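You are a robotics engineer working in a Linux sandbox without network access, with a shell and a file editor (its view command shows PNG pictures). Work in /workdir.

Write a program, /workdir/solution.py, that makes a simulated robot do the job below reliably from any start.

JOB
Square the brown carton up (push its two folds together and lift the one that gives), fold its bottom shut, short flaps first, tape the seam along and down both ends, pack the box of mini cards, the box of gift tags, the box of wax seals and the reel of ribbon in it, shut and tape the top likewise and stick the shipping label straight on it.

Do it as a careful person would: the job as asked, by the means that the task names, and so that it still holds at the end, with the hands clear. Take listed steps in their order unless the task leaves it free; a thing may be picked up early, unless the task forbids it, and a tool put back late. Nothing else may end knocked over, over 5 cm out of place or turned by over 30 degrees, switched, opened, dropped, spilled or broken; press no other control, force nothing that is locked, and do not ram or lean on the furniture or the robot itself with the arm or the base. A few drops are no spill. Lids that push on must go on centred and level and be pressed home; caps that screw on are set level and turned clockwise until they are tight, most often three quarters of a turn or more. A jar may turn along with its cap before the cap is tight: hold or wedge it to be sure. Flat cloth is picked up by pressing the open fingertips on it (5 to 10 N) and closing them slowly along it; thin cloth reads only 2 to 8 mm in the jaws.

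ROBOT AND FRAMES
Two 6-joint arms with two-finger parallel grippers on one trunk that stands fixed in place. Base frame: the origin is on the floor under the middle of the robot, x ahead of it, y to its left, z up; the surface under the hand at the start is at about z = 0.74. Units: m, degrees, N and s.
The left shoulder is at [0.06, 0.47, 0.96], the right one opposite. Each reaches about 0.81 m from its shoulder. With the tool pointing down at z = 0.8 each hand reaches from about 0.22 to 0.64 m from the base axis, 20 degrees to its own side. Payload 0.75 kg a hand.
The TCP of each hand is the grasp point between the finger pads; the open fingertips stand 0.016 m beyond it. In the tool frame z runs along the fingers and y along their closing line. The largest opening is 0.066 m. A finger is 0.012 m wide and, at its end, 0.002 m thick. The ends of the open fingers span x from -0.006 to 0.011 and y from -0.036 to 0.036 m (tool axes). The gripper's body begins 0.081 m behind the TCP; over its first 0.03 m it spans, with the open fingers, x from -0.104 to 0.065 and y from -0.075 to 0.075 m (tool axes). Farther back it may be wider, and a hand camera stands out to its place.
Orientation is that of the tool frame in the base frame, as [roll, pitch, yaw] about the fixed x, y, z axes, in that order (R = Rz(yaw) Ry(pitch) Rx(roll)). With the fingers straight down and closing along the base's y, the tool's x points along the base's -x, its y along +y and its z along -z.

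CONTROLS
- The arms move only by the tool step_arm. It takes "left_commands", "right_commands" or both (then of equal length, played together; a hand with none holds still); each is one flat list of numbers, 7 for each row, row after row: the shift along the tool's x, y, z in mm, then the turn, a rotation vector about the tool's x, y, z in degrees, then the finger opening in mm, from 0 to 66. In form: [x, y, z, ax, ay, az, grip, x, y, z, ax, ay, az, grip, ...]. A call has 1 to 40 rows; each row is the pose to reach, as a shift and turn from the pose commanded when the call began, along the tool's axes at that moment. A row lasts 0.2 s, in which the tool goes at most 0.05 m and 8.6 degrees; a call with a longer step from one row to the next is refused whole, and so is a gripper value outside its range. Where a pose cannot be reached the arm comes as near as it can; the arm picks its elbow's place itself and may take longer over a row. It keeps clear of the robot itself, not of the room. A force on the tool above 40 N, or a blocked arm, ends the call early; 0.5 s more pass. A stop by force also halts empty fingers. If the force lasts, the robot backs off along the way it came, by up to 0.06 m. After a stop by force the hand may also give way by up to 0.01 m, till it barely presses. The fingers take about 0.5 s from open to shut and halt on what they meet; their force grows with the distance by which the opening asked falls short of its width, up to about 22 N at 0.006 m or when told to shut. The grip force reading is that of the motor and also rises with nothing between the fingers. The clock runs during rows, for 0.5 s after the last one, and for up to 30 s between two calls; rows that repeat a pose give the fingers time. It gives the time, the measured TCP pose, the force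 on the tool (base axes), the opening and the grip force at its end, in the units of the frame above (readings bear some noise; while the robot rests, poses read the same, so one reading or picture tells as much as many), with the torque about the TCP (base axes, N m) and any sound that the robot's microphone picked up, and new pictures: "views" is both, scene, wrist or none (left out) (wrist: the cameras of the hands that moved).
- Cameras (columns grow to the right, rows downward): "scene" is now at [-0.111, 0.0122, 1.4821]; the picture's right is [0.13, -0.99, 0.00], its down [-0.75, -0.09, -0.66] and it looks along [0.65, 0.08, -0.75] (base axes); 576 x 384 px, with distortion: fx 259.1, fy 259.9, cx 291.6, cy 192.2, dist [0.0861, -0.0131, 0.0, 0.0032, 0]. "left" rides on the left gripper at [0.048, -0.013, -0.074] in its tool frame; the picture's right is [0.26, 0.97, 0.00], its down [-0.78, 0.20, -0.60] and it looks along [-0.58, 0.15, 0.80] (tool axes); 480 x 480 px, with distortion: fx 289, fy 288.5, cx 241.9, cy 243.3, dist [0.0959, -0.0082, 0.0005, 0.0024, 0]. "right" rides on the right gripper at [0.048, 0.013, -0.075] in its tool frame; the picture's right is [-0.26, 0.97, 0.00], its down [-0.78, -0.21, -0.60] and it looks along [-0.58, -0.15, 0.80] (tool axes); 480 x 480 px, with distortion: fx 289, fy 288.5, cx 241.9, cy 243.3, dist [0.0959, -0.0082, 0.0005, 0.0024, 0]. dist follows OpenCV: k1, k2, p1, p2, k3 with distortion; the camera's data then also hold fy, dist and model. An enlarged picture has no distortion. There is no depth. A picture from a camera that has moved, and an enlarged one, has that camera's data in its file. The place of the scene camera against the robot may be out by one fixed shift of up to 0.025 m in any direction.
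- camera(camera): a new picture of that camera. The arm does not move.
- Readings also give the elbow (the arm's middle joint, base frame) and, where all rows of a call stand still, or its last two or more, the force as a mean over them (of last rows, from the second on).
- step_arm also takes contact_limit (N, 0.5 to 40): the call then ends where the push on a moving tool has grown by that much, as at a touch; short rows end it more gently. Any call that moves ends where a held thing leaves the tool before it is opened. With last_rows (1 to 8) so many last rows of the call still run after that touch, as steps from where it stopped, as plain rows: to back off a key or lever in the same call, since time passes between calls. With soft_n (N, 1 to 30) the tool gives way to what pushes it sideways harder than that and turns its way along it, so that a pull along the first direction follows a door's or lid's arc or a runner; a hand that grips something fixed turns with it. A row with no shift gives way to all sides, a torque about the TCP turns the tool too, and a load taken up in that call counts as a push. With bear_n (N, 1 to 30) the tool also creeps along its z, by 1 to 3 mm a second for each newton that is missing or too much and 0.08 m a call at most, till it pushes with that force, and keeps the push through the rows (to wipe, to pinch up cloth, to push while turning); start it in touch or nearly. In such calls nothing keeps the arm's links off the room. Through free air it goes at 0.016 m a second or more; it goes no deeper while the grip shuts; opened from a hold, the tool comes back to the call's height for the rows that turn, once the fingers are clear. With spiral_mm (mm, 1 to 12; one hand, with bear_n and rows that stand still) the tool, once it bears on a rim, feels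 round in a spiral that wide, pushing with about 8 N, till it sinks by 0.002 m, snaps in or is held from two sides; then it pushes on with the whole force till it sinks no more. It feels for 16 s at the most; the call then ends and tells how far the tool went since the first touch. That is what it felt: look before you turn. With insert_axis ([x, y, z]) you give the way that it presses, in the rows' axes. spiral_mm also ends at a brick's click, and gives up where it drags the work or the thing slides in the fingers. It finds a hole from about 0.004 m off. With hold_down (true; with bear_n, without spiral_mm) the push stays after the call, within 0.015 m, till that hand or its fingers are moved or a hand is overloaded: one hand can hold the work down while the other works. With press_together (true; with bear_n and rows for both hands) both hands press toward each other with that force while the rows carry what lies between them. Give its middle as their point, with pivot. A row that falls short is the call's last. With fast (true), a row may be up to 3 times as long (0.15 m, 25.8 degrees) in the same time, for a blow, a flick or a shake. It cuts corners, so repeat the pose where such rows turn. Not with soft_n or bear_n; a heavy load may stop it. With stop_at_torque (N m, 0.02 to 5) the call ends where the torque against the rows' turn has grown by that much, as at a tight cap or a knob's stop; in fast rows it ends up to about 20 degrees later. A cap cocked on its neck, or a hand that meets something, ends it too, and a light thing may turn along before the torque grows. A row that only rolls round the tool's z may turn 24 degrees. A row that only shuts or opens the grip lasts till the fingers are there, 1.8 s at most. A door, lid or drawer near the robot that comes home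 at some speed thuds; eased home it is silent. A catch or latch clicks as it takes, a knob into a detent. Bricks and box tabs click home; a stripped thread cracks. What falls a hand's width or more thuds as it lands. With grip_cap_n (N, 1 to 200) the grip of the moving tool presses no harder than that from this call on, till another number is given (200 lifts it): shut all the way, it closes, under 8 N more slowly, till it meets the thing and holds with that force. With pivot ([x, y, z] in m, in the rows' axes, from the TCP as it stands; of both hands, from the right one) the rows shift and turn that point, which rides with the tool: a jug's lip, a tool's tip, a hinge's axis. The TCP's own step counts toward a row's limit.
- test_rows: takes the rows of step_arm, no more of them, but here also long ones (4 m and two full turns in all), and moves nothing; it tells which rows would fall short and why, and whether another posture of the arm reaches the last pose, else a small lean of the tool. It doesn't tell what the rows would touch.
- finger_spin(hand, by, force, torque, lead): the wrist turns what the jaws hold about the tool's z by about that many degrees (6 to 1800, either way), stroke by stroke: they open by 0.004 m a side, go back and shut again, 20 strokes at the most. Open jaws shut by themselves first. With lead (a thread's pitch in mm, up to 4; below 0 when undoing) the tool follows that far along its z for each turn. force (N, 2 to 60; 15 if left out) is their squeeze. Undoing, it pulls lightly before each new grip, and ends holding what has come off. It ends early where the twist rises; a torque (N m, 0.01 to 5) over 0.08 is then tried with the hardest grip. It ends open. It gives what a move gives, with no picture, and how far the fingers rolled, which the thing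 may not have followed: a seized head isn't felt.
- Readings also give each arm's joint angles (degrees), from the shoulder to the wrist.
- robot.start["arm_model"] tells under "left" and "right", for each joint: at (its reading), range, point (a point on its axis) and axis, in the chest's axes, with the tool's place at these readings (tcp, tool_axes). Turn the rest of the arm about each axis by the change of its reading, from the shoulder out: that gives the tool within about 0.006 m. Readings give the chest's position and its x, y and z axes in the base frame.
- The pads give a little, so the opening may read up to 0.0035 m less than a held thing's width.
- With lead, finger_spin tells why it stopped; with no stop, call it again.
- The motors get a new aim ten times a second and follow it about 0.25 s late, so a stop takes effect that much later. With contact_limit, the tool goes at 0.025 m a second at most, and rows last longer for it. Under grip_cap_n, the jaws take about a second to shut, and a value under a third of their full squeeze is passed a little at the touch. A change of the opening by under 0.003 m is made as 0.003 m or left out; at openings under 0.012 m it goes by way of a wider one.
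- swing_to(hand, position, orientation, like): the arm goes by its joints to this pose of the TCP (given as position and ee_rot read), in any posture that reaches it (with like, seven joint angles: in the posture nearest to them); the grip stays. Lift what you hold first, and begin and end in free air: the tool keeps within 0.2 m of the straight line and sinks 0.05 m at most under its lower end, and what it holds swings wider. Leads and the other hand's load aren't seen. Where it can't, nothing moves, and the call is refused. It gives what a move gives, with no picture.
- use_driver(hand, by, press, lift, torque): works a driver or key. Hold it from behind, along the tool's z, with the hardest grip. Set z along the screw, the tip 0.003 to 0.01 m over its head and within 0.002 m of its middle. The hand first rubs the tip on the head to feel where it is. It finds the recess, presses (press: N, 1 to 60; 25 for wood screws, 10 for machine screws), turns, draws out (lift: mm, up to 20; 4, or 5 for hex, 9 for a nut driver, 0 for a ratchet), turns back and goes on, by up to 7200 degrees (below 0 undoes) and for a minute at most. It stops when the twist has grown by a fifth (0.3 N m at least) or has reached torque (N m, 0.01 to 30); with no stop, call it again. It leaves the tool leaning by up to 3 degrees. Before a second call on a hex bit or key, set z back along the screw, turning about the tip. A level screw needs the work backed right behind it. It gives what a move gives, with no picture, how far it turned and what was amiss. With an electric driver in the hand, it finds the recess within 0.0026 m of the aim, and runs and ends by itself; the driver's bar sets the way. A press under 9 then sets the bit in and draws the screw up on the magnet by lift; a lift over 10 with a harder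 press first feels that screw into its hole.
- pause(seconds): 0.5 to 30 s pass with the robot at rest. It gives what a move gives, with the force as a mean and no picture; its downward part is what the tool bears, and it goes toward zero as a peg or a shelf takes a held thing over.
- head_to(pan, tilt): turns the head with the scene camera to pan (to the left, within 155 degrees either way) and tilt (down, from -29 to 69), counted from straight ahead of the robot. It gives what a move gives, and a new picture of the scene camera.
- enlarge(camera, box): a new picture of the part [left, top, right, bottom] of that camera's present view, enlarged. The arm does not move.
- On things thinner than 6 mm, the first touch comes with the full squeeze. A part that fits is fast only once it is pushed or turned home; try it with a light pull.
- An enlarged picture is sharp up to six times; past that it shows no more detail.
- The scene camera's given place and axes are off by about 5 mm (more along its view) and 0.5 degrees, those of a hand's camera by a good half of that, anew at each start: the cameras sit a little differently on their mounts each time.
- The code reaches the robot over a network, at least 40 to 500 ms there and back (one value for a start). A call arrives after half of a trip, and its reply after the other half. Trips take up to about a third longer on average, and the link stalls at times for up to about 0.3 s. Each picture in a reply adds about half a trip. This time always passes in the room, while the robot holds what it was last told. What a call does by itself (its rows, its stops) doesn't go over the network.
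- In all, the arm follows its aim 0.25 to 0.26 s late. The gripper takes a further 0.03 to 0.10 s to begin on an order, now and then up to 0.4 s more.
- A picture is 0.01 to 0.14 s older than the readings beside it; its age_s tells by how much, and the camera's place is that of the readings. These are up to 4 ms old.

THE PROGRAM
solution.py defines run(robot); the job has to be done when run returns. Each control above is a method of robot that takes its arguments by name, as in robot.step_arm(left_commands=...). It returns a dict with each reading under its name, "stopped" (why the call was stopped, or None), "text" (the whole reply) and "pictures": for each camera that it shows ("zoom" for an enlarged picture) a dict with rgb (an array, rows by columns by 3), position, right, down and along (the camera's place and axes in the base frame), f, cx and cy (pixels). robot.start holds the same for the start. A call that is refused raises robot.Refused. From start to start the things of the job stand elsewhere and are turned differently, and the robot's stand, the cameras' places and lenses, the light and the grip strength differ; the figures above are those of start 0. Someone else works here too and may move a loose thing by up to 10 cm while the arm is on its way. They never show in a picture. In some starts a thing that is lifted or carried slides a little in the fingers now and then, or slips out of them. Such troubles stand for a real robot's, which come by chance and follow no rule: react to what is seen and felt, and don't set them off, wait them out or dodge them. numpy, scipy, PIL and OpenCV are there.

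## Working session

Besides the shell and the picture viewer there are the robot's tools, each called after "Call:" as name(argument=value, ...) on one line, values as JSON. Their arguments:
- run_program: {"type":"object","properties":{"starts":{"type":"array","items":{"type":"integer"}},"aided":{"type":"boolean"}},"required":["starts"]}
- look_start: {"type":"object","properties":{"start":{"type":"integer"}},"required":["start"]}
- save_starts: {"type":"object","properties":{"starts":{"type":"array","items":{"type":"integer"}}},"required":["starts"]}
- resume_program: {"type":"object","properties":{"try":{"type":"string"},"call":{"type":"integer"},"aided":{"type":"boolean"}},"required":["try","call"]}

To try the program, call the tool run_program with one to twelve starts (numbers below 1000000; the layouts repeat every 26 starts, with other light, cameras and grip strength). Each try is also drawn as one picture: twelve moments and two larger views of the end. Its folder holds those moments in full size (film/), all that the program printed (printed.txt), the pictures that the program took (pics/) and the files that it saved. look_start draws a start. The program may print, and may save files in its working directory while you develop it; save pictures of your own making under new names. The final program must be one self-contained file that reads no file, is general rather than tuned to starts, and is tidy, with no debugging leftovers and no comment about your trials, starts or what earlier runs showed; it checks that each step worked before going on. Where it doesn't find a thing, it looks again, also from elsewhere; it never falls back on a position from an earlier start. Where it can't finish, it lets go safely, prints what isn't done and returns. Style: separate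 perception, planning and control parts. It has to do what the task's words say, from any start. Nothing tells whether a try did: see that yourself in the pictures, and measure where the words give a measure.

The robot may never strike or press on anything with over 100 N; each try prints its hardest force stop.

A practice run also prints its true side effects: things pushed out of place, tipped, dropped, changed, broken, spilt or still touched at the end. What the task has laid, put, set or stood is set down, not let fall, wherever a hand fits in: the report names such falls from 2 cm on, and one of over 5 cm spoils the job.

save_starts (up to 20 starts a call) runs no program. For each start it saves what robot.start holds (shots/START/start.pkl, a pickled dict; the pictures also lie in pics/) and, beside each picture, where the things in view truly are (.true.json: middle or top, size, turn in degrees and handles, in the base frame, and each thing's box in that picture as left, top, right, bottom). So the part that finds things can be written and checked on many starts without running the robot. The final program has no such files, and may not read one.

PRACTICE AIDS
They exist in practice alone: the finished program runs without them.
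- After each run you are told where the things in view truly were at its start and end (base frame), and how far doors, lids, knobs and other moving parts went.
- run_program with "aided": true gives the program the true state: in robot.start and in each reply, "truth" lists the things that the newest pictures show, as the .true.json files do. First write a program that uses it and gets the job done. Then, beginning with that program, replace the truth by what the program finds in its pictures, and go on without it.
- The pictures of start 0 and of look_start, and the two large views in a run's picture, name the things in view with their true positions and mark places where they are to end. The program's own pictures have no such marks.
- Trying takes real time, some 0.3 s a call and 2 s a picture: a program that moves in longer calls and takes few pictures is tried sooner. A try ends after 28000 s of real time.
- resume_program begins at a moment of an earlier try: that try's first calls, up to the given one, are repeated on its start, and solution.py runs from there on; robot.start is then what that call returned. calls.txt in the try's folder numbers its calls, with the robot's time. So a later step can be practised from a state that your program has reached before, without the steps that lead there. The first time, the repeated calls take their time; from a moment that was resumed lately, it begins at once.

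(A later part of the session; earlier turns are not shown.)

View /tmp/v0.png

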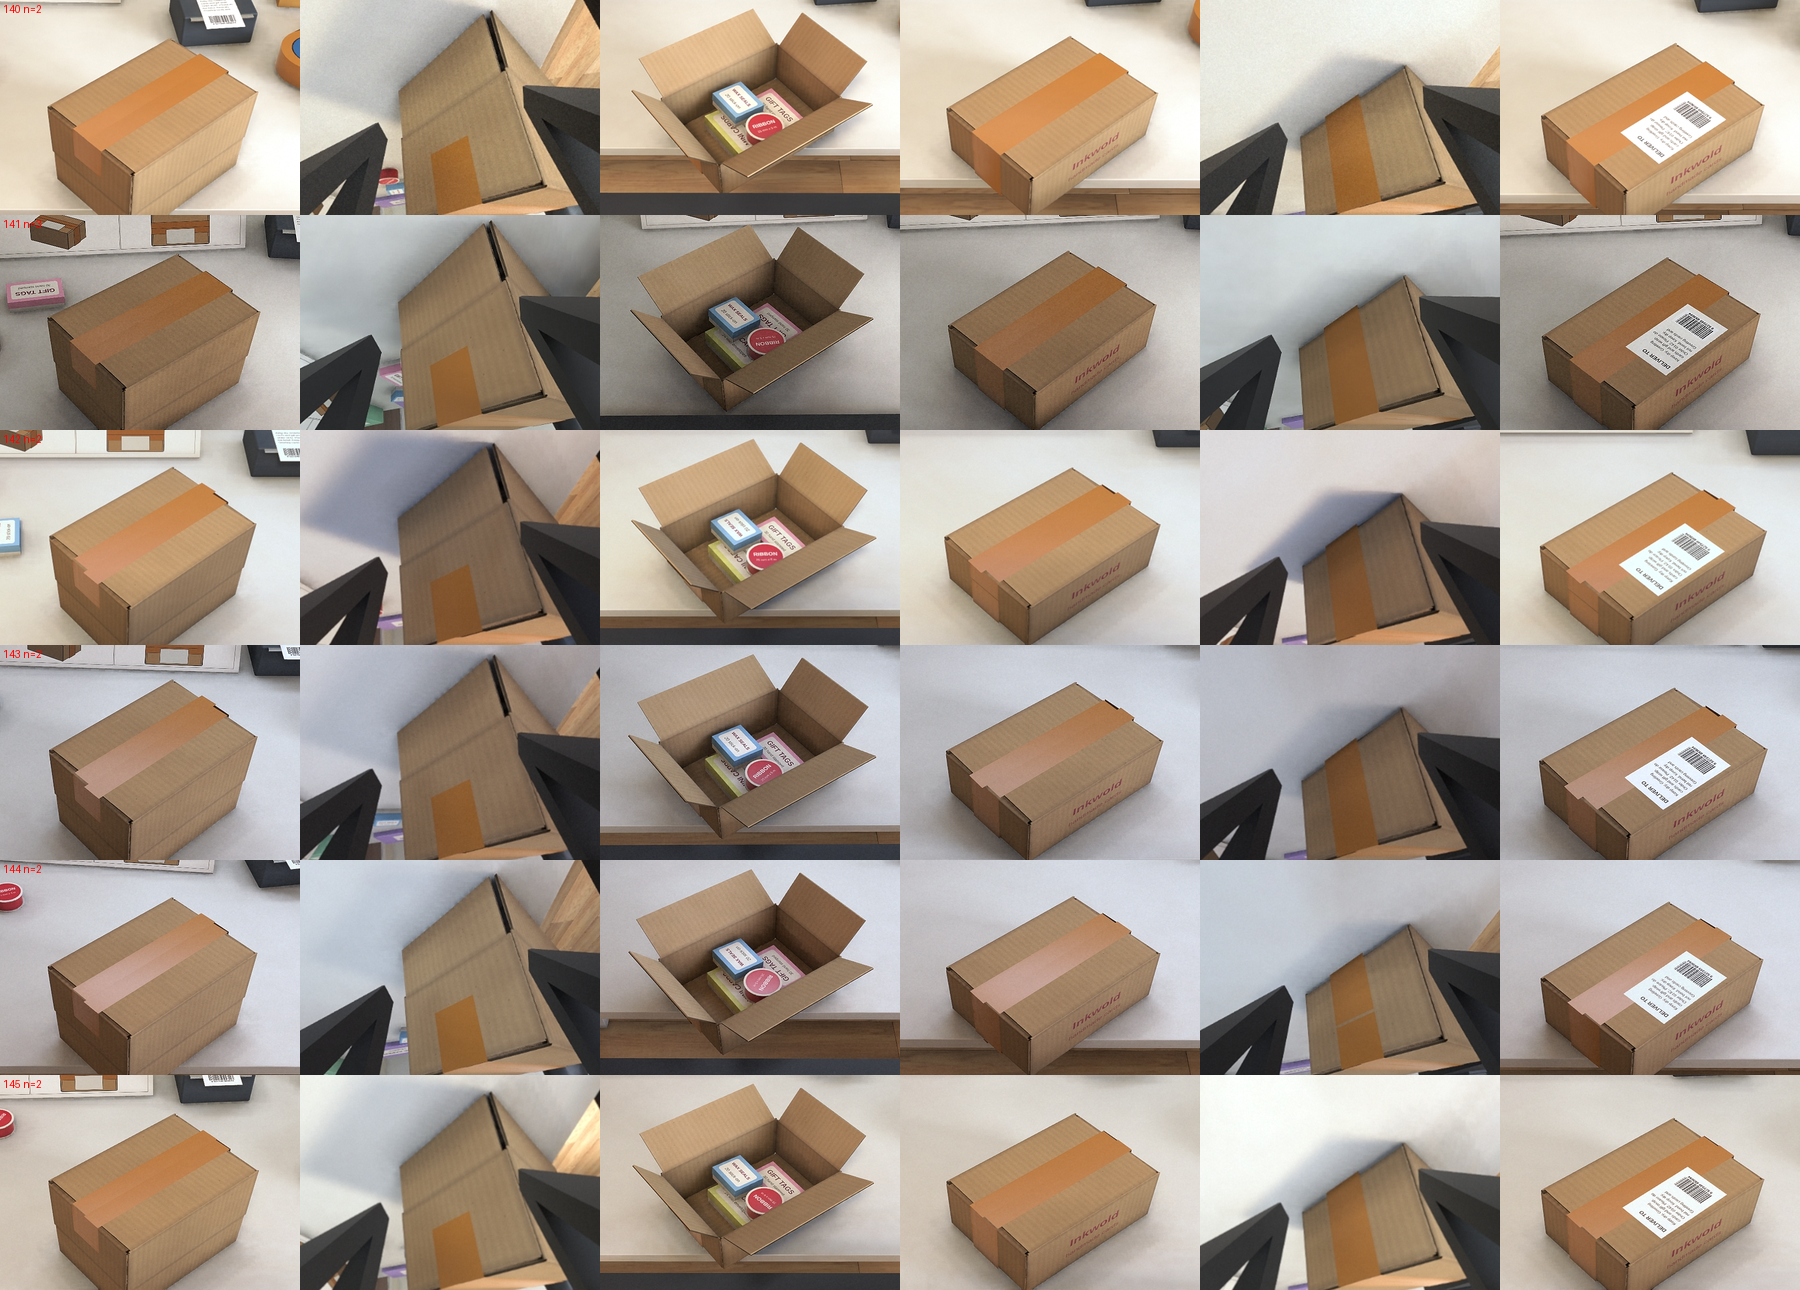

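View /tmp/v1.png

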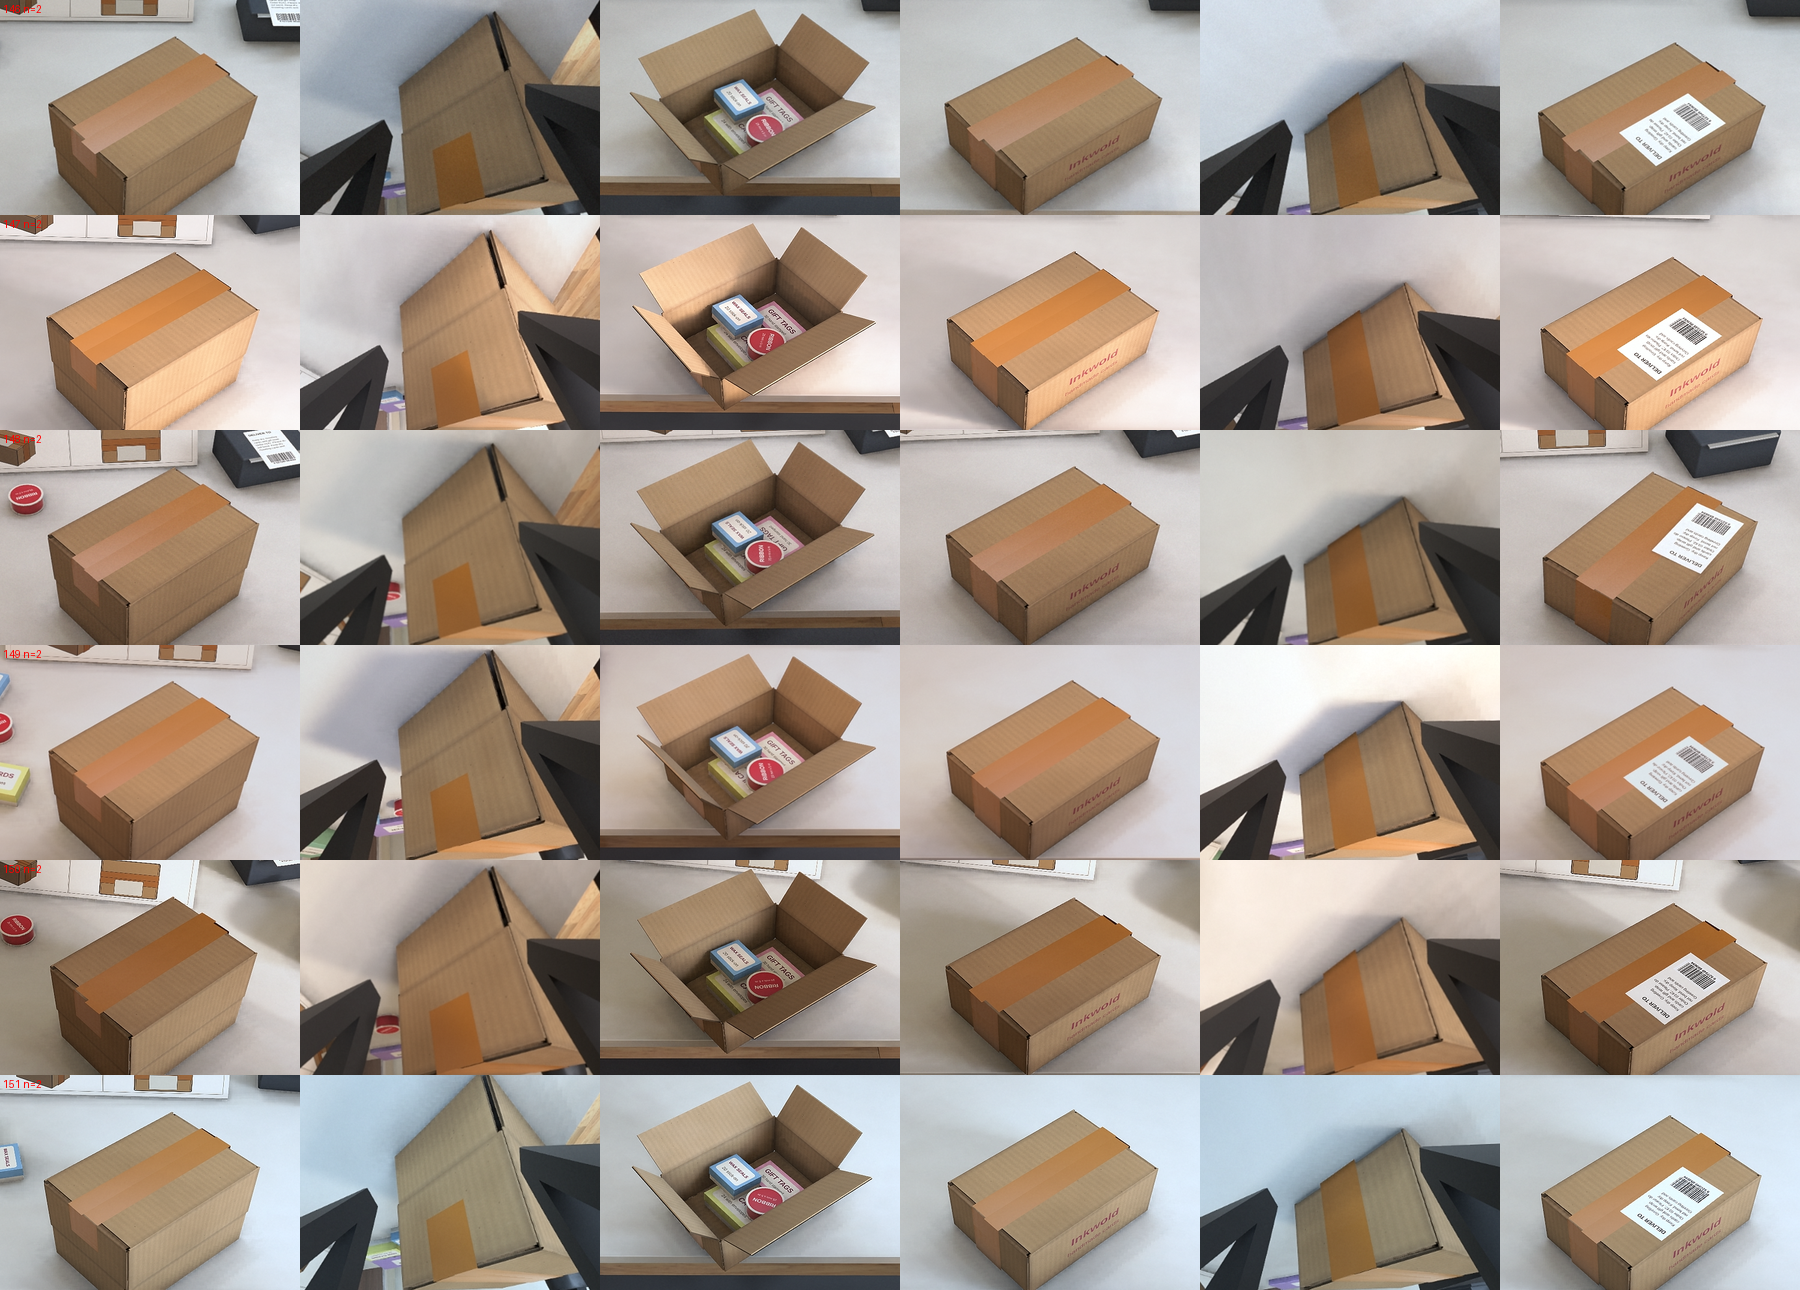

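```bash
cd /workdir && cmp solution.py /tmp/solution_run107.py && echo "same as run 107" && python3 -m py_compile solution.py && echo compiled && wc -l solution.py && echo "--- file access / truth / debug leftovers:" ; grep -nE "\bopen\(|np\.load|pickle|imread|imwrite|\.save\(|truth|TODO|DEBUG|debug" solution.py; echo "--- imports:"; grep -nE "^\s*(import|from) " solution.py; echo "--- comments naming trials/starts:"; grep -nEi "#.*(trial|start [0-9]|run [0-9]|earlier run|tries)" solution.py; echo done
```

```text
same as run 107
compiled
2207 solution.py
--- file access / truth / debug leftovers:
--- imports:
6:import contextlib
7:import itertools
9:import numpy as np
10:import cv2
11:from scipy.ndimage import map_coordinates
12:from scipy.optimize import least_squares, minimize
13:from scipy.spatial.transform import Rotation
--- comments naming trials/starts:
done
```

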